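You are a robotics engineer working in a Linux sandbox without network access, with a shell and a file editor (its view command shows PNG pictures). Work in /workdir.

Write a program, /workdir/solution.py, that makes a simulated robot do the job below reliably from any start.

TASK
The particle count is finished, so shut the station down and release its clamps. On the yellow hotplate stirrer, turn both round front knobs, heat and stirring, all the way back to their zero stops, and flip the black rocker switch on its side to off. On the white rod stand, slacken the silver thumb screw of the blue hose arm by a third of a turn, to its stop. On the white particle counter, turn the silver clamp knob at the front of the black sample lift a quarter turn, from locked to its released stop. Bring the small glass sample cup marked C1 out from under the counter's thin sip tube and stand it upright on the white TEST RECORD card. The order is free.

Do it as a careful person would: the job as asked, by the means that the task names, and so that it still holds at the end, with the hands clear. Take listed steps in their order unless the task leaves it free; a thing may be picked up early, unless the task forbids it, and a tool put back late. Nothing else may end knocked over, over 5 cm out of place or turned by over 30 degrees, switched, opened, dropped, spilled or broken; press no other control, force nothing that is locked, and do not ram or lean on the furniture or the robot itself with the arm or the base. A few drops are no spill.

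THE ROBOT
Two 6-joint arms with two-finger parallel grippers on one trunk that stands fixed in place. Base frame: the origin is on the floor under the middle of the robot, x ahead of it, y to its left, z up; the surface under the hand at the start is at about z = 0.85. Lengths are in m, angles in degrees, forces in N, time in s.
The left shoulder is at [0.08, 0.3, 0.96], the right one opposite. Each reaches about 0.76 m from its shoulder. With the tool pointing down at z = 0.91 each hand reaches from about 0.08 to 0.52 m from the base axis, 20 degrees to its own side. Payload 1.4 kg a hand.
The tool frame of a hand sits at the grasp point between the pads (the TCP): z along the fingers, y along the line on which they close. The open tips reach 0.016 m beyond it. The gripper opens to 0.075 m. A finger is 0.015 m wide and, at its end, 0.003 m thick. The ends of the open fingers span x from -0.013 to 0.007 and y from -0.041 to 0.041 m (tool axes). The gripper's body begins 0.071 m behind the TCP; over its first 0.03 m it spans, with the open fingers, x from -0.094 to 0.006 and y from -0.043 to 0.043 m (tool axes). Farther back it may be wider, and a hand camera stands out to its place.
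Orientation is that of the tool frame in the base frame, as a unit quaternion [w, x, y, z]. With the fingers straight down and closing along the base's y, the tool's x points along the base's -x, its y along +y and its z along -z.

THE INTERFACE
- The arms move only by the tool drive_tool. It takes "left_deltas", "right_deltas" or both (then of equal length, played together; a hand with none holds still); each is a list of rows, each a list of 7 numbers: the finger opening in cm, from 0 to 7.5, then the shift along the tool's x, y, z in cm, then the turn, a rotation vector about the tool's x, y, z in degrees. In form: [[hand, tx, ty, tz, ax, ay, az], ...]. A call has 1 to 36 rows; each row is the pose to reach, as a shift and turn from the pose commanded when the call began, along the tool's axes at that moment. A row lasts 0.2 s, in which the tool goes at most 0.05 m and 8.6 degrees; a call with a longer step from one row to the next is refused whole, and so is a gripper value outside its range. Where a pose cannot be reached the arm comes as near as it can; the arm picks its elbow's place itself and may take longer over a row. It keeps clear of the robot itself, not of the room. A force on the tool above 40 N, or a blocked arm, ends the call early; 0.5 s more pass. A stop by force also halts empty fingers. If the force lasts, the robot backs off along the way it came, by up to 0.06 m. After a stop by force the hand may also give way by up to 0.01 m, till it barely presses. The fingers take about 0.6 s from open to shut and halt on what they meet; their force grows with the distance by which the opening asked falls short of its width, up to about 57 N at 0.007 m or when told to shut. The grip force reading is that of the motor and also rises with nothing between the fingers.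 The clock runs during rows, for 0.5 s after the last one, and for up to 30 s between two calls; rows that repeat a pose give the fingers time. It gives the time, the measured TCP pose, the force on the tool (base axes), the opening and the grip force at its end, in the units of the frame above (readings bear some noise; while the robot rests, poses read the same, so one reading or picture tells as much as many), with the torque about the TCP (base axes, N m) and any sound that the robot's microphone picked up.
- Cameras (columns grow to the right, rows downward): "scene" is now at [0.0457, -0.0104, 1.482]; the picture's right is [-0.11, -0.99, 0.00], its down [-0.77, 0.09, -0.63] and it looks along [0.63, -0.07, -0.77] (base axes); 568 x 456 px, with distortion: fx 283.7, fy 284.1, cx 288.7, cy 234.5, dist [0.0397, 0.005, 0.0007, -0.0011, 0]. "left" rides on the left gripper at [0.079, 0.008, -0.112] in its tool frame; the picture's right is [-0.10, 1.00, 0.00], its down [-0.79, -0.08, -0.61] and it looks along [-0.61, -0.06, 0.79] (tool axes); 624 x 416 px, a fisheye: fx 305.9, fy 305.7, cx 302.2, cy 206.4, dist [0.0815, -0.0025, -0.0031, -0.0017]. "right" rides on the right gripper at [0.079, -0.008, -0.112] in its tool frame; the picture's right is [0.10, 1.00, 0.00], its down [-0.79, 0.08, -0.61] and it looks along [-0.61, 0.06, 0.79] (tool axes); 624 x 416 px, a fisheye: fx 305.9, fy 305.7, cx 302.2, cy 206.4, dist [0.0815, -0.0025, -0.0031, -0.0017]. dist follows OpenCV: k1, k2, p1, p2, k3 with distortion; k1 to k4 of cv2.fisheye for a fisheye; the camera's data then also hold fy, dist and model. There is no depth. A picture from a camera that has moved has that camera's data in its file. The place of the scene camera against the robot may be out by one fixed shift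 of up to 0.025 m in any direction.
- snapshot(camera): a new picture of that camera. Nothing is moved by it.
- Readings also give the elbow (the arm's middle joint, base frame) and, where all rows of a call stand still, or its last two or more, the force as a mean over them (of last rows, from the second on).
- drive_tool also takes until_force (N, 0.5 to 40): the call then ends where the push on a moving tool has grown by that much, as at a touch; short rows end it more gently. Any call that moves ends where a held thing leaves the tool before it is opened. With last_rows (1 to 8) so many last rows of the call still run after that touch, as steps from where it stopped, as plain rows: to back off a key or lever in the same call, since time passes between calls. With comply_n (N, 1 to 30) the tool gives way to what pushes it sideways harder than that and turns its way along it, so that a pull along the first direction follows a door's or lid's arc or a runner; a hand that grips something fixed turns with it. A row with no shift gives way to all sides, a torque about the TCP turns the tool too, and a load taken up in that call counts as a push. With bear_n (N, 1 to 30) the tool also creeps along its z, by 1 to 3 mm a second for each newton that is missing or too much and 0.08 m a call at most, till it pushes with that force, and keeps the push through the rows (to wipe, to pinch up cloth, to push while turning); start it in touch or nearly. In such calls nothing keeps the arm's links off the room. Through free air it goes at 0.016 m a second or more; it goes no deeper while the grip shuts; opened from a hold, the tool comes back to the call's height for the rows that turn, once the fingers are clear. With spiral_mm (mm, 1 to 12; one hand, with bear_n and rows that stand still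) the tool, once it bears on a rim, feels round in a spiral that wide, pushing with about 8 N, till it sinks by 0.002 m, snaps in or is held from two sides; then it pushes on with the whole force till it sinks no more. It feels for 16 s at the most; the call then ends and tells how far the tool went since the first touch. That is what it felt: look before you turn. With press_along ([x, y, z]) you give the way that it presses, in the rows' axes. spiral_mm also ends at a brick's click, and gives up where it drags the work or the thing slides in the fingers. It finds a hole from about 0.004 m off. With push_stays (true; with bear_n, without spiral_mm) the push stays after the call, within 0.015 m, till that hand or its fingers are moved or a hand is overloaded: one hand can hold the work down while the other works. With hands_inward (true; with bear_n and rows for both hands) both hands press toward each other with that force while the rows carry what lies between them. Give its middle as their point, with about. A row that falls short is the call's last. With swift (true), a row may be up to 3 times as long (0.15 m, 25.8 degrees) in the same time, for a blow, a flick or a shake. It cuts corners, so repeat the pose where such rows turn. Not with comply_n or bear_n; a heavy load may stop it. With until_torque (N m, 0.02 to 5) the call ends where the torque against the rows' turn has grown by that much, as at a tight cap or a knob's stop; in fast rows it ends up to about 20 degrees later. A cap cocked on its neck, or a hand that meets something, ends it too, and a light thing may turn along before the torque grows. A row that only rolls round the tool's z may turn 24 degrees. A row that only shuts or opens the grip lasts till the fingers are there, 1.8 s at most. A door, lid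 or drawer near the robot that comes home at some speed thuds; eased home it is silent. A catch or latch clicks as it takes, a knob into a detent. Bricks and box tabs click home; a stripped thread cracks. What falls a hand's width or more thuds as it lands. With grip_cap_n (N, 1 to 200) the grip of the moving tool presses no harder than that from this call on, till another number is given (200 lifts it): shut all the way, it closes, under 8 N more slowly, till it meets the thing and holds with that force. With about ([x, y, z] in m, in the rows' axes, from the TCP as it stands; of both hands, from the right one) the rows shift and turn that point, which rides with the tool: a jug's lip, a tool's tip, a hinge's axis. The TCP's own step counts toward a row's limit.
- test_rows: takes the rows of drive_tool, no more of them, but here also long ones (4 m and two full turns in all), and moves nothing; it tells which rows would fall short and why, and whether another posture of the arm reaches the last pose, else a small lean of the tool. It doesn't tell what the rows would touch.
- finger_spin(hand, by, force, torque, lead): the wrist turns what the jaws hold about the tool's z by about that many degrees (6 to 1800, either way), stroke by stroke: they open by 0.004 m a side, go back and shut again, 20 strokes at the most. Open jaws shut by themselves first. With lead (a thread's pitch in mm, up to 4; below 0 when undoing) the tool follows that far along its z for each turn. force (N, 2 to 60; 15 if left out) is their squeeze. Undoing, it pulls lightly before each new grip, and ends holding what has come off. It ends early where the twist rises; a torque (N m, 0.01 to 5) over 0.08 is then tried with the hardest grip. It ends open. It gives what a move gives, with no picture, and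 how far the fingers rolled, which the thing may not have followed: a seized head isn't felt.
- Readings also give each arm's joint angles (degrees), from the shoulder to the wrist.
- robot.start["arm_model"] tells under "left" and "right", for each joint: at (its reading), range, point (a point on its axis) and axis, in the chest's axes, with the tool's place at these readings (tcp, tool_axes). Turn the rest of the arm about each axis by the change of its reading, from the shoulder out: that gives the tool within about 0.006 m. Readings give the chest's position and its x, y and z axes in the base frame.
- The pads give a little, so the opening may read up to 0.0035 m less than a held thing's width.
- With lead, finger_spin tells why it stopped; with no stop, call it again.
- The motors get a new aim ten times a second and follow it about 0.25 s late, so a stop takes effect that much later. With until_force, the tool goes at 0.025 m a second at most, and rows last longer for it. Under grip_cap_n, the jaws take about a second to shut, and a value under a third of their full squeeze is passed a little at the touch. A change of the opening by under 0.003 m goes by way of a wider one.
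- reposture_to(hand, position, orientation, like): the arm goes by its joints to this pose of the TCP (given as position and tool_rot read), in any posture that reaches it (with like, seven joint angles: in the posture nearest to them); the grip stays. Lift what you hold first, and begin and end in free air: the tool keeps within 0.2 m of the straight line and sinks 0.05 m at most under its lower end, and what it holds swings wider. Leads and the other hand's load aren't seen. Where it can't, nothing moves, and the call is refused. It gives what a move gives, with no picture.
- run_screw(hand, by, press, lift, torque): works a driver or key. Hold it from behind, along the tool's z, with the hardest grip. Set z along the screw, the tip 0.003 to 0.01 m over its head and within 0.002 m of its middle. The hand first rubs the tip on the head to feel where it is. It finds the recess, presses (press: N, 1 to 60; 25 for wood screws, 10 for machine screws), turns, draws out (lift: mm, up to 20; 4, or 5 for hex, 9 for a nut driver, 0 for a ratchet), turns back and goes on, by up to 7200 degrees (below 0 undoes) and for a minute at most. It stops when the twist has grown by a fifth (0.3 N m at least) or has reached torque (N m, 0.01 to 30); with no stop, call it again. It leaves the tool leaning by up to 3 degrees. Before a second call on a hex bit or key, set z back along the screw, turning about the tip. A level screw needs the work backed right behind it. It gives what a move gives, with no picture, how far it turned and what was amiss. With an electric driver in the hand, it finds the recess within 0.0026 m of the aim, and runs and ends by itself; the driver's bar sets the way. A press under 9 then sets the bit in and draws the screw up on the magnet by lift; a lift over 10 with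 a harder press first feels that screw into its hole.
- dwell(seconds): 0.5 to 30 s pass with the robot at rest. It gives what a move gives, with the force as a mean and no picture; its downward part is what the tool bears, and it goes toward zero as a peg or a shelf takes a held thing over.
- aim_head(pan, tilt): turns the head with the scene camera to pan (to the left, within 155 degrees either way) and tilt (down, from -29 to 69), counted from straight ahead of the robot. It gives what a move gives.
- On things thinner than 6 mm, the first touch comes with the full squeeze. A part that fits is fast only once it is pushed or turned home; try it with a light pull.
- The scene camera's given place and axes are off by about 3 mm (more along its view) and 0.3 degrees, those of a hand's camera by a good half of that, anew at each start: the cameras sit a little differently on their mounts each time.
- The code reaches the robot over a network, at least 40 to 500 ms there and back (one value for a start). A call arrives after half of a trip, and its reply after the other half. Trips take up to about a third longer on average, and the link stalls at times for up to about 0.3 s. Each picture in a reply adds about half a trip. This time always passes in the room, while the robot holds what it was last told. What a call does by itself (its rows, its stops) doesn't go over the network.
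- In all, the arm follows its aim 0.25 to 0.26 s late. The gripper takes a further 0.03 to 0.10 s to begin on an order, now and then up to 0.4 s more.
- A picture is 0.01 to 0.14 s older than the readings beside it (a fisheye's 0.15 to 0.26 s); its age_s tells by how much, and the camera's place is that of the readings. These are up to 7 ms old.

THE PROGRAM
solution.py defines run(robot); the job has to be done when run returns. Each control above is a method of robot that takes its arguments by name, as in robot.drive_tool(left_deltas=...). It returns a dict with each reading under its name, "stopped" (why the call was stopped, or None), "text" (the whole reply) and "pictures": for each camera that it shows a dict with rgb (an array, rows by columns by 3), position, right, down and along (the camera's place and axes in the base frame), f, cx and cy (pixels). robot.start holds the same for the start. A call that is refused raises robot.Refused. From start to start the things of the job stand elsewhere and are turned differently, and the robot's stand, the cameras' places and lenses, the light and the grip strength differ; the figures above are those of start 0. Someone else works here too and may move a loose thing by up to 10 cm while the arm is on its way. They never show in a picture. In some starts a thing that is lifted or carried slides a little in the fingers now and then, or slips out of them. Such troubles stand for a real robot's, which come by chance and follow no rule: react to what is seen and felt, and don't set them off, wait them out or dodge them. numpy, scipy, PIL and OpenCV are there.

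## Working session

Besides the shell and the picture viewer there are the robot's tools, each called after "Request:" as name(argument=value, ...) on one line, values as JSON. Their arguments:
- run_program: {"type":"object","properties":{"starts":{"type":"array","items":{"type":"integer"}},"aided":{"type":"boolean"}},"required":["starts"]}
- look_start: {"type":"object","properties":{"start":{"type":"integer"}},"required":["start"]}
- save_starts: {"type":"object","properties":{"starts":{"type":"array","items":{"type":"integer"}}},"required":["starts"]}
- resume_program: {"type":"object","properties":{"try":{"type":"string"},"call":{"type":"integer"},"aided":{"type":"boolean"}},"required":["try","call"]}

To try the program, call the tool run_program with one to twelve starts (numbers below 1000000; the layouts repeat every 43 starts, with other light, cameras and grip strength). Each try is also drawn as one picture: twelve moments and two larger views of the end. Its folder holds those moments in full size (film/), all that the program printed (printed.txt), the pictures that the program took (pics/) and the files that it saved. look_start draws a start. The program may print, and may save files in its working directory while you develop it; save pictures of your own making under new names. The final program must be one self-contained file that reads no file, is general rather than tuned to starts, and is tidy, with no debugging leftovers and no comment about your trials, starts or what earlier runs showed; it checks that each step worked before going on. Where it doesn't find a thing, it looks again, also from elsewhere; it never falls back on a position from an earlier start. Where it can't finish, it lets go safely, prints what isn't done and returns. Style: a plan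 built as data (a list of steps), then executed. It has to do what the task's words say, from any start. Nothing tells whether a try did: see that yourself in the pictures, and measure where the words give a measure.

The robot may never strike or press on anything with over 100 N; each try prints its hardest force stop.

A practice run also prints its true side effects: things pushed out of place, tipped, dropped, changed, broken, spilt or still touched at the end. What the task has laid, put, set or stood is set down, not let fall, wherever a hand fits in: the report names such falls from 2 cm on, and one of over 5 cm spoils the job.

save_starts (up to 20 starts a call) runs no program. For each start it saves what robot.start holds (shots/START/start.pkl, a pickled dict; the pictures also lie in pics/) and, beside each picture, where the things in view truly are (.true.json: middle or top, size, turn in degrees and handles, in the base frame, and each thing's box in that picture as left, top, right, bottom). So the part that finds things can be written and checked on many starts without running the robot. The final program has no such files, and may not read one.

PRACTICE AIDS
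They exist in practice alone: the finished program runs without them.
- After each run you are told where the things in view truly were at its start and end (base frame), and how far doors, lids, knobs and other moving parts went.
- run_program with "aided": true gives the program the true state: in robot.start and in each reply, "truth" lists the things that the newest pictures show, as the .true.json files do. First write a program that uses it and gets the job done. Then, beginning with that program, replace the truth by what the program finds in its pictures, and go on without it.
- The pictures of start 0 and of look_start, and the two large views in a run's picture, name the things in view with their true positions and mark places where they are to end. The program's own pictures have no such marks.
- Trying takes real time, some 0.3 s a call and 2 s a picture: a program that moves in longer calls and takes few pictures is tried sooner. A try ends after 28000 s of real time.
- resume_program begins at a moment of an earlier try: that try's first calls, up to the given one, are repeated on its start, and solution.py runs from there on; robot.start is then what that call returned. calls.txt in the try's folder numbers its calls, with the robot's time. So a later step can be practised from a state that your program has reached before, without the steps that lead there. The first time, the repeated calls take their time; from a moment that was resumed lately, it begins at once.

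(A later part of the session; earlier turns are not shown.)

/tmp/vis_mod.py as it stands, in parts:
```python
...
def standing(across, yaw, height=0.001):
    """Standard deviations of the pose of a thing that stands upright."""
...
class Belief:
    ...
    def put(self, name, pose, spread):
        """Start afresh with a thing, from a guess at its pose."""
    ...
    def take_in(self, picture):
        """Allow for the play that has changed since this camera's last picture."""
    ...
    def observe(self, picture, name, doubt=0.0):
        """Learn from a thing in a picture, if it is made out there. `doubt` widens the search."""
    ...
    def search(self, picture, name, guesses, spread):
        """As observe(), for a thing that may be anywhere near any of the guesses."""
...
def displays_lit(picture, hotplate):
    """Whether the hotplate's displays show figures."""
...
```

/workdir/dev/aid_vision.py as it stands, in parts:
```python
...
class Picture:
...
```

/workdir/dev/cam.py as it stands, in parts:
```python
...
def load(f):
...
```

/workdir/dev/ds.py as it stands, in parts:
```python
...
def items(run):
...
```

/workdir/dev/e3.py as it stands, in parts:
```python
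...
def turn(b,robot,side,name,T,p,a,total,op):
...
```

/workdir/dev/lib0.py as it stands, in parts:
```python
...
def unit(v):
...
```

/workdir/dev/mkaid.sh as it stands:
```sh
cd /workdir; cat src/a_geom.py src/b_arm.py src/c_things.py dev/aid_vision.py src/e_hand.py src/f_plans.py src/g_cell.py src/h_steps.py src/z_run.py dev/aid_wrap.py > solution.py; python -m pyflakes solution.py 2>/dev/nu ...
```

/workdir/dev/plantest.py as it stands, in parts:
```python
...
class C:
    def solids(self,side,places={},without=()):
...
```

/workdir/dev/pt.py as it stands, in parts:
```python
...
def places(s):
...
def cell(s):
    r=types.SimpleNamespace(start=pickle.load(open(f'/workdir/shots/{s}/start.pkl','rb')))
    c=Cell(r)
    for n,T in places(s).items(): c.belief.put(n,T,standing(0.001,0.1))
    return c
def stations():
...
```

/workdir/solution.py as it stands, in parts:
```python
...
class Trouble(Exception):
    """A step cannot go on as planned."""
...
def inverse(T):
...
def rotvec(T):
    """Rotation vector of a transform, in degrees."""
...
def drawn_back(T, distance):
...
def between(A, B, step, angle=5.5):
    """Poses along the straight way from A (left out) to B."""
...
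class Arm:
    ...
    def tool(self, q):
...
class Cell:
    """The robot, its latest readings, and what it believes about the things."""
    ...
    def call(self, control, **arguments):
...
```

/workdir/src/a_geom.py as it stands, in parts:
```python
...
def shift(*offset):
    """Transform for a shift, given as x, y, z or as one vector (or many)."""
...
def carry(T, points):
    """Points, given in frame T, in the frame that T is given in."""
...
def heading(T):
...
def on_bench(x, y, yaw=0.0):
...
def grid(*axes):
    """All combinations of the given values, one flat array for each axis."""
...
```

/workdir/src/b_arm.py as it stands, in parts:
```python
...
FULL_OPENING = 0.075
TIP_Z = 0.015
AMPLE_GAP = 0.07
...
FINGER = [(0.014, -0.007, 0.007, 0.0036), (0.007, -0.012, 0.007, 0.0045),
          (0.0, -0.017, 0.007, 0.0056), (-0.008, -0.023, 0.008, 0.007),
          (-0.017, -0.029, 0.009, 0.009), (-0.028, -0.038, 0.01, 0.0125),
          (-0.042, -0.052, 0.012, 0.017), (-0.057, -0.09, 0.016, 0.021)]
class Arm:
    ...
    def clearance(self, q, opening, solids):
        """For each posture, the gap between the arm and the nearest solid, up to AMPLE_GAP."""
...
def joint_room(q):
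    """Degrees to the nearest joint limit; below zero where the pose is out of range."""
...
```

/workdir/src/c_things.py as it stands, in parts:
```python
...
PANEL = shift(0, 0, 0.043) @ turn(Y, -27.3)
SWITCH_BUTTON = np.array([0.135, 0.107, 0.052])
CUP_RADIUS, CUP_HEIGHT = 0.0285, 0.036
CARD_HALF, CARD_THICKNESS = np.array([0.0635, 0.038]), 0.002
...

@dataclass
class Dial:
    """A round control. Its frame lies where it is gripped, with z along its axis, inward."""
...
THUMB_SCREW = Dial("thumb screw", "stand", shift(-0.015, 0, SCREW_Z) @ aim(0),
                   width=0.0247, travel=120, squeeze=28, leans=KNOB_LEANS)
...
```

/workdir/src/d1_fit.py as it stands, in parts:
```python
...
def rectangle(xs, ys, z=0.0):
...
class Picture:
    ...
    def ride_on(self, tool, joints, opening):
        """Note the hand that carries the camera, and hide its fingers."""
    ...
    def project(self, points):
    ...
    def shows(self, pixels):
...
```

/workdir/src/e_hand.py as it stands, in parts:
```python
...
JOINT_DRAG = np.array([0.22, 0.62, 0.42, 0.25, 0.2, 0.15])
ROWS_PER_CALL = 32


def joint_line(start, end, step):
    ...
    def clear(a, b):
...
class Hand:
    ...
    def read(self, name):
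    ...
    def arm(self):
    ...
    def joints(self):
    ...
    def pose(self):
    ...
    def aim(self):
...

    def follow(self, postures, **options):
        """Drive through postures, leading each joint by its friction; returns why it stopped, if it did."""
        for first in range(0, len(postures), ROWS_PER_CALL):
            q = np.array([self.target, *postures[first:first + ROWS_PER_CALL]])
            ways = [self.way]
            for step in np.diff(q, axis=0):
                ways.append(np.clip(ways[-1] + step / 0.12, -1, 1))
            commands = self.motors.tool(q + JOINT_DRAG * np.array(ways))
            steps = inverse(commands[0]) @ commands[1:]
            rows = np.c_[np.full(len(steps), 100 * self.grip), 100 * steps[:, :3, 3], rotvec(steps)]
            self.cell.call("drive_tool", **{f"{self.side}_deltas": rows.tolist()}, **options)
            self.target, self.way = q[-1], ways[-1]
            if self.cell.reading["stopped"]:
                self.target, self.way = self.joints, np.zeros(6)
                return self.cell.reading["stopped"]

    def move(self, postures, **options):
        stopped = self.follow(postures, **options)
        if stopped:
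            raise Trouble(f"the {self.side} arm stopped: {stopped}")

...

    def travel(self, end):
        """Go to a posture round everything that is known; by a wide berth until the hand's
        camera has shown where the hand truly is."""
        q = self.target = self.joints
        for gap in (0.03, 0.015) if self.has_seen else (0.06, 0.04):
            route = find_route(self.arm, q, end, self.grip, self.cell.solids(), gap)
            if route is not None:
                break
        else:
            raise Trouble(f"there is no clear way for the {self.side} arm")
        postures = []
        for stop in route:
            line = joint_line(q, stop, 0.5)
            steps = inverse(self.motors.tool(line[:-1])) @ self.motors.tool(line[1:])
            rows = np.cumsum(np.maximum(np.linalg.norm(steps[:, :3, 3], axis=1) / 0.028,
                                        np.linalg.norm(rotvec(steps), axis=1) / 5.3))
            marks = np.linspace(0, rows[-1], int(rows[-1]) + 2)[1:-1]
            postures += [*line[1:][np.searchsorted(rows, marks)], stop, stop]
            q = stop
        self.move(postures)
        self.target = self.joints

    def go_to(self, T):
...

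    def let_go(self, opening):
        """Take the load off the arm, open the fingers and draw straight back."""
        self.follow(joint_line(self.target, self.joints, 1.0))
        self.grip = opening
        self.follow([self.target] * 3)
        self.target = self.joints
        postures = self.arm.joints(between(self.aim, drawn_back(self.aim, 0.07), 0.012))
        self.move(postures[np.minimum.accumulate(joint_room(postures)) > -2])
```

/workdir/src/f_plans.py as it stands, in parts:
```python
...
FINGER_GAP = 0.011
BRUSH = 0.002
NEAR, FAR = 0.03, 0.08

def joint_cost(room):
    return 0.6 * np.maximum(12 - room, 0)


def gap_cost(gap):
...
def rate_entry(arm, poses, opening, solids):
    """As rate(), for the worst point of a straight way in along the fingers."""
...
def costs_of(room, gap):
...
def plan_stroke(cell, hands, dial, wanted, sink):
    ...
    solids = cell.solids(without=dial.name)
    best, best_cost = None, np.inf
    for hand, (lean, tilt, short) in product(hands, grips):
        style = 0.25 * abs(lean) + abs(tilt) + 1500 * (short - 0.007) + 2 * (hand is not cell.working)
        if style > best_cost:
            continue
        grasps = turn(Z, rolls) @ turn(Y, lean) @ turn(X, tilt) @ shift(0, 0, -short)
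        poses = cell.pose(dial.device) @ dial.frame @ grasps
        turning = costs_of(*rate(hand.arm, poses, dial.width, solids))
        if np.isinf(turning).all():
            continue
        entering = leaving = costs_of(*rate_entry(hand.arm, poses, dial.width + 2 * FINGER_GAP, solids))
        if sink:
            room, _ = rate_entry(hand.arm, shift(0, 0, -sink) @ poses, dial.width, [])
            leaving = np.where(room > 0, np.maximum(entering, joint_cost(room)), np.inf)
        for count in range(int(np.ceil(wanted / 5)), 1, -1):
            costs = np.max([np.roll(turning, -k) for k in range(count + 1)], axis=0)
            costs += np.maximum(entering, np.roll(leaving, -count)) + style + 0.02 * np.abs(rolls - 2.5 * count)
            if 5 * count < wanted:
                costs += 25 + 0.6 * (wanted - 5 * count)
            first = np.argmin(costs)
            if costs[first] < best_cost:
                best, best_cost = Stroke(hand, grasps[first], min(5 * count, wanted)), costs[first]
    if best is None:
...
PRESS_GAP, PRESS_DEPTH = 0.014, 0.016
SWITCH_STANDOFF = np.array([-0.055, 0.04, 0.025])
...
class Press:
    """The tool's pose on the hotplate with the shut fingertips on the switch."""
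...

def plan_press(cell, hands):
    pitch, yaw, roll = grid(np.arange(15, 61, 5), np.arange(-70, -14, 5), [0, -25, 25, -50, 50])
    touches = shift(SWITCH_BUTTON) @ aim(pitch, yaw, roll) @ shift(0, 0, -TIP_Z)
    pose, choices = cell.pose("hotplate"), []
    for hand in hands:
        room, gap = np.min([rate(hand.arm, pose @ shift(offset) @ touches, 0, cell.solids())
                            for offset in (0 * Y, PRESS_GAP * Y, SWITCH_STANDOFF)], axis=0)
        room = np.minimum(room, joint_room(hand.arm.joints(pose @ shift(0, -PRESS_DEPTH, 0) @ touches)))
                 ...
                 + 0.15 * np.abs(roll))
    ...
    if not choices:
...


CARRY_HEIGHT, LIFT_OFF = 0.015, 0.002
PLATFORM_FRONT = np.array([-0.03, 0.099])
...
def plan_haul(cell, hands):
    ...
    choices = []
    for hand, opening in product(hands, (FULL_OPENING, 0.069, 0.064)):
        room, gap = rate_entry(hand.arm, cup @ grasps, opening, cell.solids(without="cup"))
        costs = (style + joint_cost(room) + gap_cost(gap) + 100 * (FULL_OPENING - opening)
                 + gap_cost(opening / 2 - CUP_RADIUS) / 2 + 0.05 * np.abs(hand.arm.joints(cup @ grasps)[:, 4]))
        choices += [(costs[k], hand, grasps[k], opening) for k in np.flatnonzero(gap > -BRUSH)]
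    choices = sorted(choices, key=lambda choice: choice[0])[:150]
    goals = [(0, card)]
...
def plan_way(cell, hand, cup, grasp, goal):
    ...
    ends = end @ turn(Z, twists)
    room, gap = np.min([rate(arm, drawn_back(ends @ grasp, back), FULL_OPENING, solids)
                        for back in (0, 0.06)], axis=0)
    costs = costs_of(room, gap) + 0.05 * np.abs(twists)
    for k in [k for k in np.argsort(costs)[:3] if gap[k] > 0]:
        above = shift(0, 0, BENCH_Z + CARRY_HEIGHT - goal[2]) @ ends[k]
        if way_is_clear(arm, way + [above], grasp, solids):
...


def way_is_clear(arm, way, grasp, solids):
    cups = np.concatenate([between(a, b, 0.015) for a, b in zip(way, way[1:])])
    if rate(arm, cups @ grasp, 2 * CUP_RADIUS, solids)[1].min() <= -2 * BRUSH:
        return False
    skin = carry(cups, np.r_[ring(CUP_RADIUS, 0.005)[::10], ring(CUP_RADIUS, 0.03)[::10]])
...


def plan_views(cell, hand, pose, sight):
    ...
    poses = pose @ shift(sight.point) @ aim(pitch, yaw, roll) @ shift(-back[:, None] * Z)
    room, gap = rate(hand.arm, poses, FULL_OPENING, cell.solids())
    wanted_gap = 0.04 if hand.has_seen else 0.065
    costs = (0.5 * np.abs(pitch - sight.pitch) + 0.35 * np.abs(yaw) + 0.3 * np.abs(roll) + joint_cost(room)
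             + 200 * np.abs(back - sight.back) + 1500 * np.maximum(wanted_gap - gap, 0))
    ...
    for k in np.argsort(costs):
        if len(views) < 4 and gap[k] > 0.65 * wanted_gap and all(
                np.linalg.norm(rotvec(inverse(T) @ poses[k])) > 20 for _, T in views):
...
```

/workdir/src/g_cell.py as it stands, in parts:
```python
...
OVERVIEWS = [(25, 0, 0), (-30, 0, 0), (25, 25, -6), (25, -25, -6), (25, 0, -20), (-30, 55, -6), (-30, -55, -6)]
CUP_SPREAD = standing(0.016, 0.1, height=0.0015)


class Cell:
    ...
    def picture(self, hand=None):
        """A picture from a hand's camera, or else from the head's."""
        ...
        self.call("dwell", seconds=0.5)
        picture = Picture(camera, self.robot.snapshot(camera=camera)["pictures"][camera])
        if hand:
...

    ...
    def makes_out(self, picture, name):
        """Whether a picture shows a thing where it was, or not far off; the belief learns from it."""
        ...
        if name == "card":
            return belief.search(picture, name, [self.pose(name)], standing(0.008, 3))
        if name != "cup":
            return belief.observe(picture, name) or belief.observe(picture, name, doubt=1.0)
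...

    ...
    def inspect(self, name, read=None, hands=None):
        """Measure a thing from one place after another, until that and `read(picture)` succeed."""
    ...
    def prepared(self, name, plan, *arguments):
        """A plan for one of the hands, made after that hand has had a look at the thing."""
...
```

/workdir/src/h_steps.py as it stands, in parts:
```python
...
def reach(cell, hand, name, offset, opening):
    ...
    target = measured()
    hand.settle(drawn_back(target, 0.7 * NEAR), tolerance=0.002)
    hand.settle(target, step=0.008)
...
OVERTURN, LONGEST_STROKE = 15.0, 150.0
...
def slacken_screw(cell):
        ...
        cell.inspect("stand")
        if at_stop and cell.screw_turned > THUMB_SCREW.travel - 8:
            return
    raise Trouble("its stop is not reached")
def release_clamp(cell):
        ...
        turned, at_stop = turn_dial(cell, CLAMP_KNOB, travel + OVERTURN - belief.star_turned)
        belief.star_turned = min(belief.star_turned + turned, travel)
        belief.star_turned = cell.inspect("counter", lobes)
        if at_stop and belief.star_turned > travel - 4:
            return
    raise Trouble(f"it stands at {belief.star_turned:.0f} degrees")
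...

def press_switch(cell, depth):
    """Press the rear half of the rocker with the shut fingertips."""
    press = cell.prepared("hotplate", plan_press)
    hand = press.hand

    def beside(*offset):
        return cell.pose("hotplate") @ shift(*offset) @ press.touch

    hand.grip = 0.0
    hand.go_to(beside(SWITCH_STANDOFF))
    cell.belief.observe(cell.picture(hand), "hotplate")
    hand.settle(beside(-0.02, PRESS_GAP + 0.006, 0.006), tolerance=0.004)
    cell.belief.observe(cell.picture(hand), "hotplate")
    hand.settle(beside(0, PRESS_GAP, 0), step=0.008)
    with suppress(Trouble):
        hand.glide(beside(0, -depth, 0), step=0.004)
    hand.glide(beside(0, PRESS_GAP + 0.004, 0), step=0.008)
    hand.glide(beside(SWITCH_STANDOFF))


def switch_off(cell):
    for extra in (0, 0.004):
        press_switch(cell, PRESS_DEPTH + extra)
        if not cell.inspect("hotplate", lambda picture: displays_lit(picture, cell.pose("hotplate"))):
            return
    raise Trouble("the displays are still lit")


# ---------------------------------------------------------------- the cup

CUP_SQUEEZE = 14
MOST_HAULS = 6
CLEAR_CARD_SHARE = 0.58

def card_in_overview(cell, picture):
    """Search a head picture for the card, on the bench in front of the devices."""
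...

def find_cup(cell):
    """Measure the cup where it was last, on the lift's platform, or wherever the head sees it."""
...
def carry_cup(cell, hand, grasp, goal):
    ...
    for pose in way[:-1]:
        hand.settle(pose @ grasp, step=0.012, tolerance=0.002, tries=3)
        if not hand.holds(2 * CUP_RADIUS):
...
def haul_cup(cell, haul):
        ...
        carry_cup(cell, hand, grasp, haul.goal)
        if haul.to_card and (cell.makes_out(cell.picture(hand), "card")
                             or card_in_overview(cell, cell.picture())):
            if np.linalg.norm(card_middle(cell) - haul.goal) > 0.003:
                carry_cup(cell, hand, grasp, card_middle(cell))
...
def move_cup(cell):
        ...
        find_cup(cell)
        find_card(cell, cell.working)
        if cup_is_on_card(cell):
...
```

```bash
cd /workdir && python - <<'EOF'
import re
p='src/e_hand.py'; s=open(p).read()
old=s[s.index("    def follow(self"):s.index("    def move(self")]
new='''    def command(self, postures, **options):
        """One call that takes the motors' command from the first posture through the others."""
        poses = self.motors.tool(postures)
        steps = inverse(poses[0]) @ poses[1:]
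        rows = np.c_[np.full(len(steps), 100 * self.grip), 100 * steps[:, :3, 3], rotvec(steps)]
        self.cell.call("drive_tool", **{f"{self.side}_deltas": rows.tolist()}, **options)
        if self.cell.reading["stopped"]:
            self.target, self.way = self.joints, np.zeros(6)
            raise Trouble(f"the {self.side} arm stopped: {self.cell.reading['stopped']}")

    def move(self, postures, **options):
        """Drive through postures, leading each joint by its friction."""
        for first in range(0, len(postures), ROWS_PER_CALL):
            q = np.array([self.target, *postures[first:first + ROWS_PER_CALL]])
            ways = [self.way]
            for step in np.diff(q, axis=0):
                ways.append(np.clip(ways[-1] + step / 0.12, -1, 1))
            self.command(q + JOINT_DRAG * np.array(ways), **options)
            self.target, self.way = q[-1], ways[-1]

    def glide(self, T, step=0.015):
        self.move(self.arm.joints([*between(self.aim, T, step), T]))

    def trim(self, point, tolerance):
        """Nudge the tool to a point. The nudges are damped, since joints that work against
        each other at full stretch would throw it up or down by their friction."""
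        for count in range(MOST_NUDGES):
            q = self.target = self.joints
            here = self.pose[:3, 3]
            levers = (self.arm.tool(q + 0.01 * np.eye(6))[:, :3, 3] - here) / 0.01
            nudge = levers @ np.linalg.solve(levers.T @ levers + 0.004 ** 2 * np.eye(3), point - here)
            if np.linalg.norm(nudge @ levers) < tolerance * (1 + count / MOST_NUDGES):
                break
            self.command(q + np.outer([0, 0.5, 1], nudge))
            self.way = np.clip(self.way + (q + nudge - self.joints) / JOINT_DRAG, -1, 1)
            self.target = self.joints
        if np.linalg.norm(point - self.pose[:3, 3]) > tolerance + 0.005:
            raise Trouble(f"the {self.side} arm does not get to its place")

    def settle(self, T, step=0.015, tolerance=0.0012):
        """Go to T in free air, and take out what the soft joints leave over."""
        self.target = self.joints
        self.glide(T, step)
        self.trim(T[:3, 3], tolerance)

'''
s=s[:s.index("    def follow(self")]+new+s[s.index("    def travel(self"):]
s=s.replace("ROWS_PER_CALL = 32\n","ROWS_PER_CALL = 32\nMOST_NUDGES = 10\n")
open(p,'w').write(s)
EOF
cat > dev/x3.py <<'EOF'

import pickle
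def run(robot):
    cell = Cell(robot); hand = cell.hands[0]; A = hand.arm
    rng = np.random.default_rng(3); R = []; E = []
    c0 = hand.command
    def c(*a, **k):
        c0(*a, **k); E.append(hand.pose[:3, 3] - goal[:3, 3])
    goal = np.eye(4); hand.command = c
    hand.move(joint_line(hand.target, np.array([30, 0, 100, 30, 0, 0.]), 3)[1:])
    for i, el in enumerate(np.r_[np.linspace(30, 50, 21), np.linspace(55, 110, 12)]):
        while True:
            pitch = rng.uniform(10, 55)
            q = np.array([rng.uniform(25, 40), rng.uniform(10, 70), el, 0, rng.uniform(-40, 40), rng.uniform(-60, 60)]); q[3] = 90 + pitch - q[1] - q[2]
            if 0.93 < A.tool(q)[2, 3] < 1.05: break
        T = A.tool(q)
        hand.target = hand.joints
        hand.move(joint_line(hand.target, A.joints(drawn_back(T, 0.08)), 3)[1:]); hand.target = hand.joints
        out = []
        for back, step, tol in ((0.03, 0.015, 0.004), (0.021, 0.015, 0.002), (0, 0.008, 0.0012)):
            E.clear(); goal = drawn_back(T, back)
            try: hand.settle(goal, step, tol)
            except Trouble as t: print(t)
            out.append('%s xy %.1f' % (np.round(1000 * np.array(E)[:, 2], 1), 1000 * np.hypot(*E[-1][:2])))
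        print('el %.0f' % el, ' | '.join(out))
    print(' ' * 2500)
EOF
cat src/*.py dev/x3.py > solution.py; python -c "import solution"; rm -rf __pycache__
```

```text
(no output)
```

Request:
resume_program(try="011_start96", call=4)

```text
start 96: the program ran to its end; ended at 452 s after 239 calls; force stops 0; side effects: none; picture: runs/017_start96/film.png
truly, at the start (base frame, m): heat knob middle [0.648, 0.191, 0.901], turned to 120.0 degrees (shut 0.0, open 270.0); stirring knob middle [0.651, 0.107, 0.901], turned to 135.0 degrees (shut 0.0, open 270.0); arm thumb screw middle [0.755, -0.008, 1.152], turned to 0.0 degrees (shut 0.0, open 120.0); lift clamp knob middle [0.643, -0.394, 0.902], turned to 0.0 degrees (shut 0.0, open 90.0); sample cup middle [0.667, -0.278, 0.892], turned 152.0 degrees; test record card middle [0.533, 0.028, 0.851], turned -44.0 degrees; sample lift middle [0.684, -0.352, 0.884], slid to -0.0 (shut 0.0, open 0.035); control key middle [0.613, -0.542, 0.873], slid to -0.0 (shut 0.0, open 0.003); function key middle [0.616, -0.563, 0.873], slid to -0.0 (shut 0.0, open 0.003); shift key middle [0.633, -0.549, 0.874], slid to -0.0 (shut 0.0, open 0.003); caps lock key middle [0.651, -0.541, 0.876], slid to -0.0 (shut 0.0, open 0.003); system key middle [0.618, -0.582, 0.873], slid to -0.0 (shut 0.0, open 0.003); tab key middle [0.67, -0.537, 0.878], slid to -0.0 (shut 0.0, open 0.003); letter z key middle [0.637, -0.579, 0.874], slid to -0.0 (shut 0.0, open 0.003); grave key middle [0.688, -0.53, 0.88], slid to -0.0 (shut 0.0, open 0.003); letter a key middle [0.654, -0.567, 0.876], slid to -0.0 (shut 0.0, open 0.003)
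truly, at the end (base frame, m): heat knob middle [0.648, 0.191, 0.901], turned to 120.0 degrees (shut 0.0, open 270.0); stirring knob middle [0.651, 0.107, 0.901], turned to 135.0 degrees (shut 0.0, open 270.0); arm thumb screw middle [0.755, -0.008, 1.152], turned to 0.0 degrees (shut 0.0, open 120.0); lift clamp knob middle [0.643, -0.394, 0.902], turned to 0.0 degrees (shut 0.0, open 90.0); sample cup middle [0.667, -0.278, 0.892], turned 152.0 degrees; test record card middle [0.533, 0.028, 0.851], turned -44.0 degrees; control key middle [0.613, -0.542, 0.873], slid to -0.0 (shut 0.0, open 0.003); function key middle [0.616, -0.563, 0.873], slid to -0.0 (shut 0.0, open 0.003)
truly, parts that move: heat knob turns from 0 (shut) to 270 (open) degrees: 120 at the start, 120 to 120 on the way, 120 at the end; stirring knob turns from 0 (shut) to 270 (open) degrees: 135 at the start, 135 to 135 on the way, 135 at the end; arm thumb screw turns from 0 (shut) to 120 (open) degrees: 0 at the start, 0 to 0 on the way, 0 at the end; lift clamp knob turns from 0 (shut) to 90 (open) degrees: 0 at the start, 0 to 0 on the way, 0 at the end; sample lift slides from 0 (shut) to 35 (open) mm: -0 at the start, -0 to -0 on the way, -0 at the end; control key slides from 0 (shut) to 3 (open) mm: -0 at the start, -0 to -0 on the way, -0 at the end; function key slides from 0 (shut) to 3 (open) mm: -0 at the start, -0 to -0 on the way, -0 at the end; shift key slides from 0 (shut) to 3 (open) mm: -0 at the start, -0 to -0 on the way, -0 at the end
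```

```bash
cd /workdir && sed 's/  */ /g' runs/017_start96/printed.txt | cut -c1-170 | head -40
```

```text
el 30 [-12.5 -10.7 -0.2] xy 2.2 | [ 7.5 -0.8] xy 0.8 | [-7.2 -4.4 9.7 0.6] xy 1.3
el 31 [7.1 1.6] xy 0.7 | [-0.1] xy 1.9 | [-1.] xy 0.5
el 32 [5.1 1.3] xy 1.6 | [0.7] xy 1.0 | [-0.9] xy 1.4
el 33 [ 3.5 -1.3] xy 2.9 | [0.] xy 1.9 | [ 1.6 -8.8 -6. -1.2] xy 0.9
el 34 [5.6 2.2] xy 1.5 | [-2.3 0.4] xy 0.2 | [ -2.1 4.8 -3.8 5. -11. -7.2 0.8] xy 1.7
el 35 [4.7 2.7] xy 2.1 | [1.7] xy 0.3 | [ -4.6 -10.3 -0.7] xy 1.1
el 36 [5.9 0.8] xy 0.4 | [-2.3 -4. 1.7] xy 0.7 | [-3.6 7. -7.7 8.5 -5.7 -2.8 -1.4] xy 0.9
el 37 [6.8 0.2] xy 0.9 | [2.9 1.5] xy 1.2 | [0.4 0.2] xy 1.3
el 38 [7.2 2.7] xy 0.2 | [ 2.7 -3. 1.5] xy 2.5 | [ 3.6 -0.1] xy 0.9
el 39 [5. 2.2] xy 0.7 | [-0.7] xy 1.5 | [-6. 2.2 -1.8 -8.4 6.3 -0. ] xy 0.8
el 40 [7.2 3.3] xy 0.4 | [-1.4] xy 1.1 | [0.5] xy 1.5
el 41 [2.9] xy 0.5 | [-1.6] xy 0.6 | [0.5] xy 2.1
el 42 [-0.] xy 3.6 | [ 4.5 2.6 -2.4] xy 0.8 | [ 2.8 -4.8 -2.7 -3.4 1.7 -3.2 9.2 3.7 -2. ] xy 1.7
el 43 [4.4 1.4] xy 0.6 | [-1.2] xy 1.5 | [0.6] xy 0.6
el 44 [2.8] xy 1.3 | [1.3] xy 1.0 | [3.1 0.5] xy 1.1
el 45 [3.7 2.2] xy 2.6 | [-0.5] xy 0.8 | [1.3 1.4 0.4] xy 0.4
el 46 [7.8 1.6] xy 1.5 | [0.2] xy 1.7 | [ 0.4 0.8 -0.5] xy 1.2
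el 47 [ 6.4 -0.3] xy 1.0 | [-0.9] xy 1.3 | [0.3] xy 0.8
el 48 [4.1 4.2] xy 2.1 | [-3.8 0.3] xy 0.4 | [ 2.9 1.4 -4.3 -4.3 -4.3 -2. -3.1 -3.3 2.5 -0.5] xy 0.2
el 49 [5.5 3.7] xy 1.4 | [-1.4] xy 0.3 | [ 1.8 -1.3 0.1] xy 0.4
el 50 [3.9] xy 1.8 | [-3. -0.7] xy 1.7 | [ 3.4 2.1 -0.1] xy 0.7
el 55 [5.6 3.8] xy 1.0 | [-2.5 2.3 1.8] xy 1.3 | [ 2.6 0.9 -3.4 -0.5] xy 1.1
el 60 [3.8] xy 1.1 | [-0.5] xy 2.2 | [0.3] xy 2.0
el 65 [4.2] xy 0.5 | [-0.2] xy 0.2 | [1.8 0.3] xy 0.1
el 70 [-0.2] xy 3.7 | [-0.5] xy 0.6 | [1.8 0.9 0.9] xy 1.8
el 75 [2.3] xy 1.7 | [-0.8] xy 1.5 | [ 1.7 1.2 -0.8] xy 1.1
el 80 [2.1] xy 2.2 | [ 1. -0.1] xy 1.9 | [-1. 0.5] xy 1.6
el 85 [1.8] xy 1.3 | [-2.6 -0.7] xy 1.2 | [0.9] xy 0.7
el 90 [3.9] xy 0.4 | [-2.2 -1.9] xy 0.6 | [ 0.5 -0.2] xy 0.5
el 95 [-0.9] xy 3.1 | [1.3] xy 1.4 | [0.3] xy 1.0
el 100 [-0.3] xy 2.0 | [1.1] xy 0.4 | [1.4 1.6 0.3] xy 1.5
el 105 [-2.6] xy 4.0 | [-2.8 -0.4] xy 0.3 | [3.4 1.8 1.7 1.3] xy 1.9
el 110 [1.3] xy 1.5 | [0.3] xy 1.0 | [2. 0.2] xy 0.9
 
```

```bash
cd /workdir && python - <<'EOF'
p='src/e_hand.py'; s=open(p).read()
s=s.replace('''        for count in range(MOST_NUDGES):
            q = self.target = self.joints
''','''        tolerance *= max(60 / self.joints[2], 1)
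        for count in range(MOST_NUDGES):
            q = self.target = self.joints
''')
s=s.replace("step=0.015, tolerance=0.0012):","step=0.015, tolerance=0.0014):")
old=s[s.index("    def let_go(self"):]
new='''    def let_go(self, opening):
        """Take the load off the arm, open the fingers and draw straight back."""
        with suppress(Trouble):
            self.command(np.linspace(self.target + JOINT_DRAG * self.way, self.joints, 5))
        self.target, self.way, self.grip = self.joints, np.zeros(6), opening
        for _ in range(4):
            with suppress(Trouble):
                self.move([self.target] * 3)
            if self.read("opening") > opening - 0.004:
                break
        self.target = self.joints
        postures = self.arm.joints(between(self.aim, drawn_back(self.aim, 0.07), 0.012))
        self.move(postures[np.minimum.accumulate(joint_room(postures)) > -2])


'''
s=s.replace(old,new)
open(p,'w').write(s)

p='src/f_plans.py'; s=open(p).read()
old=s[s.index("def joint_cost(room)"):s.index("@dataclass\nclass Stroke")]
new='''def strain(q):
    """The cost of postures near a joint limit, or so stretched that the tool is hard to place."""
    room = joint_room(q)
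    cost = 0.6 * np.maximum(12 - room, 0) + 0.03 * np.maximum(55 - q[..., 2], 0) ** 2
    return np.where(room > 0, cost, np.inf)


def tightness(gap, least=0.0):
    """The cost of passing a solid so closely."""
    return np.where(gap > least, 3000 * np.maximum(0.007 - gap, 0), np.inf)


def rate(arm, stages, opening, solids):
    """For moves given by their tool poses at some stages: the worst strain and the least clearance."""
    strains, gaps = np.zeros(len(stages[0])), np.full(len(stages[0]), AMPLE_GAP)
    for poses in stages:
        alive = np.flatnonzero(np.isfinite(strains) & (gaps > -2 * BRUSH))
        if len(alive):
            q = arm.joints(poses[alive])
            strains[alive] = np.maximum(strains[alive], strain(q))
            q, alive = q[np.isfinite(strains[alive])], alive[np.isfinite(strains[alive])]
        if len(alive):
            gaps[alive] = np.minimum(gaps[alive], arm.clearance(q, opening, solids))
    return strains, gaps


def cost_of(arm, stages, opening, solids, least_gap=0.0):
    strains, gaps = rate(arm, stages, opening, solids)
    return strains + tightness(gaps, least_gap)


def way_in(poses):
    """The stages of a straight way in along the fingers."""
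    return [drawn_back(poses, back) for back in (0, NEAR / 2, NEAR, FAR)]


'''
s=s.replace(old,new)
s=s.replace('''        turning = costs_of(*rate(hand.arm, poses, dial.width, solids))
''','''        turning = cost_of(hand.arm, [poses], dial.width, solids)
''')
s=s.replace('''        entering = leaving = costs_of(*rate_entry(hand.arm, poses, dial.width + 2 * FINGER_GAP, solids))
        if sink:
            room, _ = rate_entry(hand.arm, shift(0, 0, -sink) @ poses, dial.width, [])
            leaving = np.where(room > 0, np.maximum(entering, joint_cost(room)), np.inf)
''','''        entering = leaving = cost_of(hand.arm, way_in(poses), dial.width + 2 * FINGER_GAP, solids)
        if sink:
            leaving = np.maximum(entering, cost_of(hand.arm, way_in(shift(0, 0, -sink) @ poses), 0, []))
''')
old=s[s.index("def plan_press"):s.index("CARRY_HEIGHT, LIFT_OFF")]
new='''def finger_corners(section):
    """The corners of a section of the shut fingers."""
    z, back, front, thickness = FINGER[section]
    return np.array(list(product((back, front), (-thickness, thickness), [z])))


def plan_press(cell, hands):
    """The best pose for the press. The fingers must slant enough to leave the rocker's
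    front half room to come out."""
    pitch, yaw, roll = grid(np.arange(5, 61, 5), np.arange(-70, -14, 5), np.arange(-100, 101, 20))
    turns = aim(pitch, yaw, roll)
    tip, flank = ((carry(turns, finger_corners(section)) @ ROCKER_FACING).min(1) for section in (0, 3))
    slant = np.degrees(np.arcsin((flank - tip) / (FINGER[0][0] - FINGER[3][0]) / 1.25))
    inward = unit((-ROCKER_FACING @ turns[:, :3, :3])[:, :2])
    contact = np.c_[np.clip(0.009 * inward, *finger_corners(0)[[0, -1], :2]), np.full(len(turns), TIP_Z)]
    touches = (shift(SWITCH_BUTTON) @ turns @ shift(-contact))[slant > -5]
    style = (0.4 * np.maximum(10 - slant, 0) ** 2 + 0.1 * np.hypot(pitch - 30, yaw + 45))[slant > -5]
    pose, choices = cell.pose("hotplate"), []
    for hand in hands:
        strains, gaps = rate(hand.arm, [pose @ shift(offset) @ touches
                                        for offset in (0 * Y, PRESS_GAP * Y, SWITCH_STANDOFF)], 0, cell.solids())
        pressed = strain(hand.arm.joints(pose @ shift(-PRESS_DEPTH * Y) @ touches))
        costs = style + np.maximum(strains, pressed) + tightness(gaps + 0.004, 0.004)
        choices.append((costs.min(), Press(hand, touches[np.argmin(costs)])))
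    cost, press = min(choices, key=lambda choice: choice[0])
    if np.isinf(cost):
        raise Trouble("the switch is out of reach")
    return press


'''
s=s.replace(old,new)
s=s.replace('''        room, gap = rate_entry(hand.arm, cup @ grasps, opening, cell.solids(without="cup"))
        costs = (style + joint_cost(room) + gap_cost(gap) + 100 * (FULL_OPENING - opening)
                 + gap_cost(opening / 2 - CUP_RADIUS) / 2 + 0.05 * np.abs(hand.arm.joints(cup @ grasps)[:, 4]))
        choices += [(costs[k], hand, grasps[k], opening) for k in np.flatnonzero(gap > -BRUSH)]
''','''        costs = (cost_of(hand.arm, way_in(cup @ grasps), opening, cell.solids(without="cup"), -BRUSH)
                 + style + 100 * (FULL_OPENING - opening) + tightness(opening / 2 - CUP_RADIUS) / 2
                 + 0.05 * np.abs(hand.arm.joints(cup @ grasps)[:, 4]))
        choices += [(costs[k], hand, grasps[k], opening) for k in np.flatnonzero(np.isfinite(costs))]
''')
s=s.replace('''    room, gap = np.min([rate(arm, drawn_back(ends @ grasp, back), FULL_OPENING, solids)
                        for back in (0, 0.06)], axis=0)
    costs = costs_of(room, gap) + 0.05 * np.abs(twists)
    for k in [k for k in np.argsort(costs)[:3] if gap[k] > 0]:
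''','''    costs = 0.05 * np.abs(twists) + cost_of(
        arm, [ends @ grasp, drawn_back(ends @ grasp, 0.06)], FULL_OPENING, solids)
    for k in [k for k in np.argsort(costs)[:3] if np.isfinite(costs[k])]:
''')
s=s.replace('''    if rate(arm, cups @ grasp, 2 * CUP_RADIUS, solids)[1].min() <= -2 * BRUSH:
''','''    if np.isinf(cost_of(arm, [cups @ grasp], 2 * CUP_RADIUS, solids, -2 * BRUSH)).any():
''')
s=s.replace('''    room, gap = rate(hand.arm, poses, FULL_OPENING, cell.solids())
''','''    strains, gap = rate(hand.arm, [poses], FULL_OPENING, cell.solids())
''').replace("0.3 * np.abs(roll) + joint_cost(room)","0.3 * np.abs(roll) + strains")
s=s.replace("if len(views) < 4 and gap[k] > 0.65 * wanted_gap and all(","if len(views) < 4 and np.isfinite(costs[k]) and gap[k] > 0.65 * wanted_gap and all(")
open(p,'w').write(s)

p='src/c_things.py'; s=open(p).read()
s=s.replace("SWITCH_BUTTON = np.array([0.135, 0.107, 0.052])","# The rear half of the rocker switch, and the way that the rocker faces once it is off.\nSWITCH_BUTTON, ROCKER_FACING = np.array([0.1355, 0.106, 0.052]), turn(Z, -13)[:3, 1]")
open(p,'w').write(s)
EOF
cat > dev/p1.py <<'EOF'
from pt import *
def descr(T):
    z=T[:3,2]; pitch=np.degrees(np.arcsin(-z[2])); yaw=np.degrees(np.arctan2(z[1],z[0])); R=inverse(aim(pitch,yaw))@T; return np.round([pitch,yaw,heading(R)])
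print(ROCKER_FACING)
for k,v in sorted(stations().items()):
    c=cell(v[0]); t=time.time()
    try:
        p=plan_press(c,c.hands); T=c.pose('hotplate')@p.touch
        tip,fl=((carry(p.touch,finger_corners(i))@ROCKER_FACING).min() for i in (0,3))
        print(np.array(k),v[0],p.hand.side,descr(p.touch),'slant %.0f'%np.degrees(np.arcsin((fl-tip)/0.022/1.25)),np.round(p.hand.arm.joints(T)),'gap %.1f'%(1000*p.hand.arm.clearance(p.hand.arm.joints(T),0,c.solids())[0]),'%.1fs'%(time.time()-t))
    except Trouble as e: print(k,e)
EOF
cd dev && python p1.py
```

```text
[0.225 0.974 0.   ]Traceback (most recent call last):
  File "/workdir/dev/p1.py", line 5, in <module>
    for k,v in sorted(stations().items()):
                      ~~~~~~~~^^
  File "/workdir/dev/pt.py", line 21, in stations
    for s in range(43): out.setdefault(tuple(np.round(places(s)['stand'][:2,3],3)),[]).append(s)
                                                      ~~~~~~^^^
  File "/workdir/dev/pt.py", line 9, in places
    T=truth(s); a=T['arm thumb screw']['axis']; yaw=np.degrees(np.arctan2(-a[1],-a[0])); St=on_bench(*T['arm thumb screw']['pivot'][:2],yaw)
  File "/workdir/dev/summ.py", line 6, in truth
    for t in json.load(open(f'shots/{s}/pics/000_{c}.true.json'))['things']:
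                       ~~~~^^^^^^^^^^^^^^^^^^^^^^^^^^^^^^^^^^^^^
FileNotFoundError: [Errno 2] No such file or directory: 'shots/0/pics/000_scene.true.json'
```

```bash
cd /workdir && python dev/p1.py
```

```text
[0.225 0.974 0.   ]
[ 0.503 -0.727] 1 right [  10.  -15. -100.] slant -2 [ -7.  78.  41. -14.  50. -88.] gap 4.1 0.0s
[ 0.62  -0.208] 2 left [  30.  -45. -100.] slant 19 [-11.  46.  85.  -7.  27. -83.] gap 4.0 0.1s
[ 0.62  -0.008] 11 left [  30.  -45. -100.] slant 19 [ 12.  48.  80.   8.  45. -65.] gap 4.0 0.1s
[0.62  0.092] 4 left [  30.  -45. -100.] slant 19 [ 23.  57.  61.  27.  52. -53.] gap 4.0 0.1s
[ 0.67  -0.358] 8 left [  20.  -35. -100.] slant 14 [-27.  65.  60. -15.   5. -98.] gap 4.1 0.1s
[ 0.67  -0.058] 7 left [  30.  -45. -100.] slant 19 [  6.  57.  62.  11.  40. -71.] gap 4.0 0.1s
[ 0.67  -0.008] 0 left [ 30. -45. -20.] slant 15 [ 7. 54. 58. 19. 41. 10.] gap 3.7 0.1s
[0.67  0.142] 24 left [  25.  -30. -100.] slant 10 [ 25.  60.  60.   6.  46. -71.] gap 4.1 0.1s
[0.67  0.242] 29 left [  10.  -25. -100.] slant 6 [ 34.  72.  52. -17.  55. -85.] gap 4.2 0.0s
[ 0.72  -0.108] 27 left [  20.  -40. -100.] slant 18 [  1.  66.  57.  -8.  35. -85.] gap 4.1 0.1s
[ 0.72  -0.058] 3 left [  25.  -35. -100.] slant 14 [  4.  63.  58.  -0.  33. -83.] gap 4.1 0.0s
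[ 0.72  -0.008] 9 left [  20.  -35. -100.] slant 14 [ 10.  65.  59.  -7.  39. -83.] gap 4.1 0.0s
[0.72  0.042] 13 left [  25.  -30. -100.] slant 10 [ 14.  64.  55.   3.  36. -80.] gap 4.1 0.0s
[0.72  0.092] 19 left [  15.  -30. -100.] slant 10 [ 19.  69.  56. -13.  44. -85.] gap 4.2 0.0s
[ 0.77  -0.158] 34 left [  10.  -30. -100.] slant 10 [ -6.  77.  44. -21.  21. -96.] gap 4.2 0.0s
[ 0.77  -0.058] 14 left [  10.  -30. -100.] slant 10 [  4.  77.  46. -21.  31. -94.] gap 4.2 0.0s
[ 0.77  -0.008] 10 left [  10.  -25. -100.] slant 6 [  8.  74.  51. -24.  29. -94.] gap 4.2 0.0s
[0.77  0.042] 5 left [  10.  -25. -100.] slant 6 [ 12.  77.  44. -19.  34. -93.] gap 4.2 0.0s
```

```bash
cd /workdir && cat > dev/p2.py <<'EOF'
from pt import *
import sys
c=cell(int(sys.argv[1])); hand=c.hands[int(sys.argv[2])]; pose=c.pose('hotplate'); print(pose[:3,3],heading(pose))
pitch, yaw, roll = grid(np.arange(0, 71, 2.5), np.arange(-60, -9, 2.5), np.arange(-180, 180, 10))
turns = aim(pitch, yaw, roll)
tip, flank = ((carry(turns, finger_corners(section)) @ ROCKER_FACING).min(1) for section in (0, 3))
slant = np.degrees(np.arcsin((flank - tip) / (FINGER[0][0] - FINGER[3][0]) / 1.25))
inward = unit((-ROCKER_FACING @ turns[:, :3, :3])[:, :2])
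contact = np.c_[np.clip(0.009 * inward, *finger_corners(0)[[0, -1], :2]), np.full(len(turns), TIP_Z)]
T = shift(SWITCH_BUTTON) @ turns @ shift(-contact)
st,g=rate(hand.arm,[pose@shift(o)@T for o in (0*Y,-0.012*Z,PRESS_GAP*Y,SWITCH_STANDOFF)],0,c.solids())
q=hand.arm.joints(pose@T); qp=hand.arm.joints(pose@shift(-PRESS_DEPTH*Y)@T)
ok=np.isfinite(st)&(g>0)&(joint_room(qp)>0)
for el in (25,30,35,40,45):
    m=np.flatnonzero(ok&(np.minimum(q[:,2],qp[:,2])>el))
    for k in m[np.argsort(-slant[m])[:3]]: print(el,pitch[k],yaw[k],roll[k],'slant %.1f'%slant[k],np.round(q[k]),'gap %.1f'%(1000*g[k]))
EOF
python dev/p2.py 1 1; python dev/p2.py 5 0
```

```text
[ 0.531 -0.533  0.85 ] -42.30000000000001
25 12.5 -15.0 -100 slant -1.7 [ -7.  78.  39.  -8.  49. -85.] gap 3.2
25 15.0 -15.0 -100 slant -1.7 [ -7.  78.  36.  -1.  48. -83.] gap 4.2
25 17.5 -15.0 -110 slant -2.8 [ -7.  78.  36.   3.  47. -90.] gap 0.7
30 12.5 -15.0 -100 slant -1.7 [ -7.  78.  39.  -8.  49. -85.] gap 3.2
30 15.0 -15.0 -100 slant -1.7 [ -7.  78.  36.  -1.  48. -83.] gap 4.2
30 17.5 -15.0 -110 slant -2.8 [ -7.  78.  36.   3.  47. -90.] gap 0.7
35 12.5 -15.0 -100 slant -1.7 [ -7.  78.  39.  -8.  49. -85.] gap 3.2
35 15.0 -15.0 -100 slant -1.7 [ -7.  78.  36.  -1.  48. -83.] gap 4.2
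35 17.5 -15.0 -110 slant -2.8 [ -7.  78.  36.   3.  47. -90.] gap 0.7
40 17.5 -12.5 -100 slant -3.7 [ -7.  74.  41.  -0.  45. -82.] gap 4.1
40 15.0 -12.5 -100 slant -3.7 [ -7.  74.  44.  -7.  46. -84.] gap 4.1
40 12.5 -12.5 -100 slant -3.7 [ -7.  74.  46. -12.  46. -87.] gap 2.2
45 12.5 -12.5 -100 slant -3.7 [ -7.  74.  46. -12.  46. -87.] gap 2.2
45 17.5 -10.0 -100 slant -5.7 [ -8.  71.  48.  -5.  42. -83.] gap 4.1
45 15.0 -10.0 -100 slant -5.7 [ -7.  71.  50. -11.  43. -86.] gap 4.1
[0.653 0.199 0.85 ] 2.7
25 7.5 -30.0 -90 slant 11.1 [ 13.  85.  30. -15.  40. -84.] gap 2.2
25 10.0 -30.0 -90 slant 10.9 [ 13.  85.  27.  -9.  40. -82.] gap 4.1
25 7.5 -27.5 -90 slant 9.2 [ 13.  81.  38. -19.  37. -84.] gap 2.0
30 7.5 -27.5 -90 slant 9.2 [ 13.  81.  38. -19.  37. -84.] gap 2.0
30 10.0 -27.5 -90 slant 9.0 [ 13.  80.  37. -14.  37. -82.] gap 4.1
30 12.5 -27.5 -90 slant 8.8 [ 13.  80.  34.  -9.  36. -81.] gap 4.1
35 7.5 -27.5 -90 slant 9.2 [ 13.  81.  38. -19.  37. -84.] gap 2.0
35 10.0 -27.5 -90 slant 9.0 [ 13.  80.  37. -14.  37. -82.] gap 4.1
35 12.5 -27.5 -100 slant 8.4 [ 13.  80.  36. -10.  37. -91.] gap 2.8
40 7.5 -25.0 -90 slant 7.2 [ 12.  78.  44. -23.  34. -85.] gap 1.8
40 10.0 -25.0 -90 slant 7.1 [ 12.  77.  43. -18.  34. -83.] gap 4.1
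40 12.5 -25.0 -90 slant 7.0 [ 12.  77.  41. -13.  34. -82.] gap 4.1
45 7.5 -22.5 -90 slant 5.3 [ 12.  75.  49. -26.  31. -85.] gap 1.5
45 10.0 -22.5 -90 slant 5.2 [ 12.  75.  48. -21.  31. -84.] gap 4.1
45 12.5 -22.5 -90 slant 5.1 [ 12.  74.  47. -16.  31. -82.] gap 4.1
```

```bash
cd /workdir && python - <<'EOF'
p='src/f_plans.py'; s=open(p).read()
s=s.replace('''        strains, gaps = rate(hand.arm, [pose @ shift(offset) @ touches
                                        for offset in (0 * Y, PRESS_GAP * Y, SWITCH_STANDOFF)], 0, cell.solids())
''','''        stages = [pose @ shift(offset) @ touches for offset in (-0.012 * Z, PRESS_GAP * Y, SWITCH_STANDOFF)]
        strains, gaps = rate(hand.arm, stages, 0, cell.solids())
''')
open(p,'w').write(s)

p='src/h_steps.py'; s=open(p).read()
s=s.replace('''        if at_stop and cell.screw_turned > THUMB_SCREW.travel - 8:
''','''        if cell.screw_turned > THUMB_SCREW.travel + (-8 if at_stop else 2 * OVERTURN):
''')
s=s.replace('''        belief.star_turned = min(belief.star_turned + turned, travel)
        belief.star_turned = cell.inspect("counter", lobes)
        if at_stop and belief.star_turned > travel - 4:
''','''        driven_home = at_stop or belief.star_turned + turned > travel + OVERTURN / 2
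        belief.star_turned = min(belief.star_turned + turned, travel)
        belief.star_turned = cell.inspect("counter", lobes)
        if driven_home and belief.star_turned > travel - 4:
''')
old=s[s.index("def press_switch"):s.index("# ---------------------------------------------------------------- the cup")]
new='''def press_switch(cell, depth):
    """Press the rear half of the rocker with the shut fingertips; tells whether they stayed on it."""
    press = cell.prepared("hotplate", plan_press)
    hand = press.hand

    def beside(*offset):
        return cell.pose("hotplate") @ shift(*offset) @ press.touch

    hand.grip = 0.0
    hand.go_to(beside(SWITCH_STANDOFF))
    cell.belief.observe(cell.picture(hand), "hotplate")
    hand.settle(beside(-0.02, PRESS_GAP + 0.006, 0.006), tolerance=0.004)
    cell.belief.observe(cell.picture(hand), "hotplate")
    hand.settle(beside(0, PRESS_GAP, 0), step=0.008)
    with suppress(Trouble):
        hand.glide(beside(0, -depth, 0), step=0.004)
    along, _, up = carry(inverse(cell.pose("hotplate")), (hand.pose @ inverse(press.touch))[:3, 3])
    hand.glide(beside(0, PRESS_GAP + 0.004, 0), step=0.008)
    hand.glide(beside(SWITCH_STANDOFF))
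    return abs(up) < 0.006 and abs(along) < 0.005


def switch_off(cell):
    for extra in (0, 0.002, 0.004):
        on_rocker = press_switch(cell, PRESS_DEPTH + extra)
        lit = cell.inspect("hotplate", lambda picture: displays_lit(picture, cell.pose("hotplate")))
        if on_rocker and not lit:
            return
    if lit:
        raise Trouble("the displays are still lit")


'''
new=new.replace('''    along, _, up = carry(inverse(cell.pose("hotplate")), (hand.pose @ inverse(press.touch))[:3, 3])
''','''    along, _, up = (hand.pose - beside(0, 0, 0))[:3, 3] @ cell.pose("hotplate")[:3, :3]
''')
s=s.replace(old,new)
old=s[s.index("CLEAR_CARD_SHARE = 0.58"):s.index("def find_cup(cell)")]
new='''# Places in front of the devices, in the counter's frame, about which the card is looked for.
CARD_SPOTS = [(-0.14, 0.28), (-0.14, 0.14), (-0.14, 0.42), (-0.14, 0.0), (-0.1, 0.56)]


def find_card(cell):
    """Measure the card where it was last, or else look for it along the bench."""
    if "card" in cell.belief.origin:
        with suppress(Trouble):
            return cell.inspect("card")
    for x, y in CARD_SPOTS:
        cell.belief.put("card", cell.pose("counter") @ shift(x, y, 0), CARD_SPREAD)
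        with suppress(Trouble):
            return cell.inspect("card")
    del cell.belief.origin["card"]
    raise Trouble("the card is not found")


'''
s=s.replace(old,new)
s=s.replace('''        if haul.to_card and (cell.makes_out(cell.picture(hand), "card")
                             or card_in_overview(cell, cell.picture())):
''','''        if haul.to_card and cell.makes_out(cell.picture(hand), "card"):
''')
s=s.replace("find_card(cell, cell.working)","find_card(cell)").replace("tolerance=0.002, tries=3)","tolerance=0.002)")
open(p,'w').write(s)

p='src/g_cell.py'; s=open(p).read()
s=s.replace("CUP_SPREAD = standing(0.016, 0.1, height=0.0015)\n","CUP_SPREAD = standing(0.016, 0.1, height=0.0015)\nCARD_SPREAD = standing(0.02, 1.9)\n")
s=s.replace('''            return belief.search(picture, name, [self.pose(name)], standing(0.008, 3))
''','''            x, y, yaw = grid(*[(-0.09, 0, 0.09)] * 2, np.arange(0, 360, 12))
            spots = self.pose(name) @ shift(np.c_[x, y, 0 * x]) @ turn(Z, yaw)
            return (belief.search(picture, name, [self.pose(name)], standing(0.008, 3))
                    or belief.search(picture, name, spots, CARD_SPREAD))
''')
open(p,'w').write(s)
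EOF
cat > dev/c1.py <<'EOF'
from pt import *
import json
# wide card search in the start pictures of the hand cameras
for s in list(range(0,43)):
    P=places(s)
    if 'card' not in P: continue
    st=pickle.load(open(f'shots/{s}/start.pkl','rb'))
    for side in (0,1):
        c=cell(s); hand=c.hands[side]
        pic=Picture(hand.side,st['pictures'][hand.side]); pic.ride_on(hand.reported,hand.joints,0.075); c.belief.take_in(pic)
        px=pic.project(carry(P['card'],rectangle(*np.outer(CARD_HALF,(-1,1)))))
        if pic.shows(px).mean()<0.7: continue
        rng=np.random.default_rng(s); off=rng.uniform(-0.1,0.1,2)
        c.belief.put('card',on_bench(*(P['card'][:2,3]+off),rng.uniform(0,360)),CARD_SPREAD)
        c.belief.covariance[:36,:36]*=0.2
        t=time.time(); f=c.makes_out(pic,'card'); E=inverse(P['card'])@c.pose('card')
        print(s,hand.side,'dist %.2f'%np.linalg.norm(pic.frame[:3,3]-P['card'][:3,3]),'%.2f %.0f'%(f.share,f.support) if f else None,np.round(1000*E[:3,3]),'%.0f'%heading(E),'%.1fs'%(time.time()-t))
EOF
timeout 550 python dev/c1.py
```

```text
1 right dist 0.18 0.59 96 [-5.  9. -0.] -1 22.3s
4 right dist 0.43 None [ 28. -84.   0.] -82 4.1s
10 left dist 0.38 0.36 77 [21.  7.  0.] 1 4.6s
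15 right dist 0.21 0.66 65 [ 1. -2.  0.] -0 12.3s
16 right dist 0.37 0.38 63 [-1. 14. -1.] 3 7.4s
25 left dist 0.43 0.56 60 [ -6. -19.   0.] -3 4.7s
26 right dist 0.21 0.54 87 [ 2. -2. -0.] -1 21.3s
33 left dist 0.51 None [ 11. -14.   0.] 146 4.1s
```

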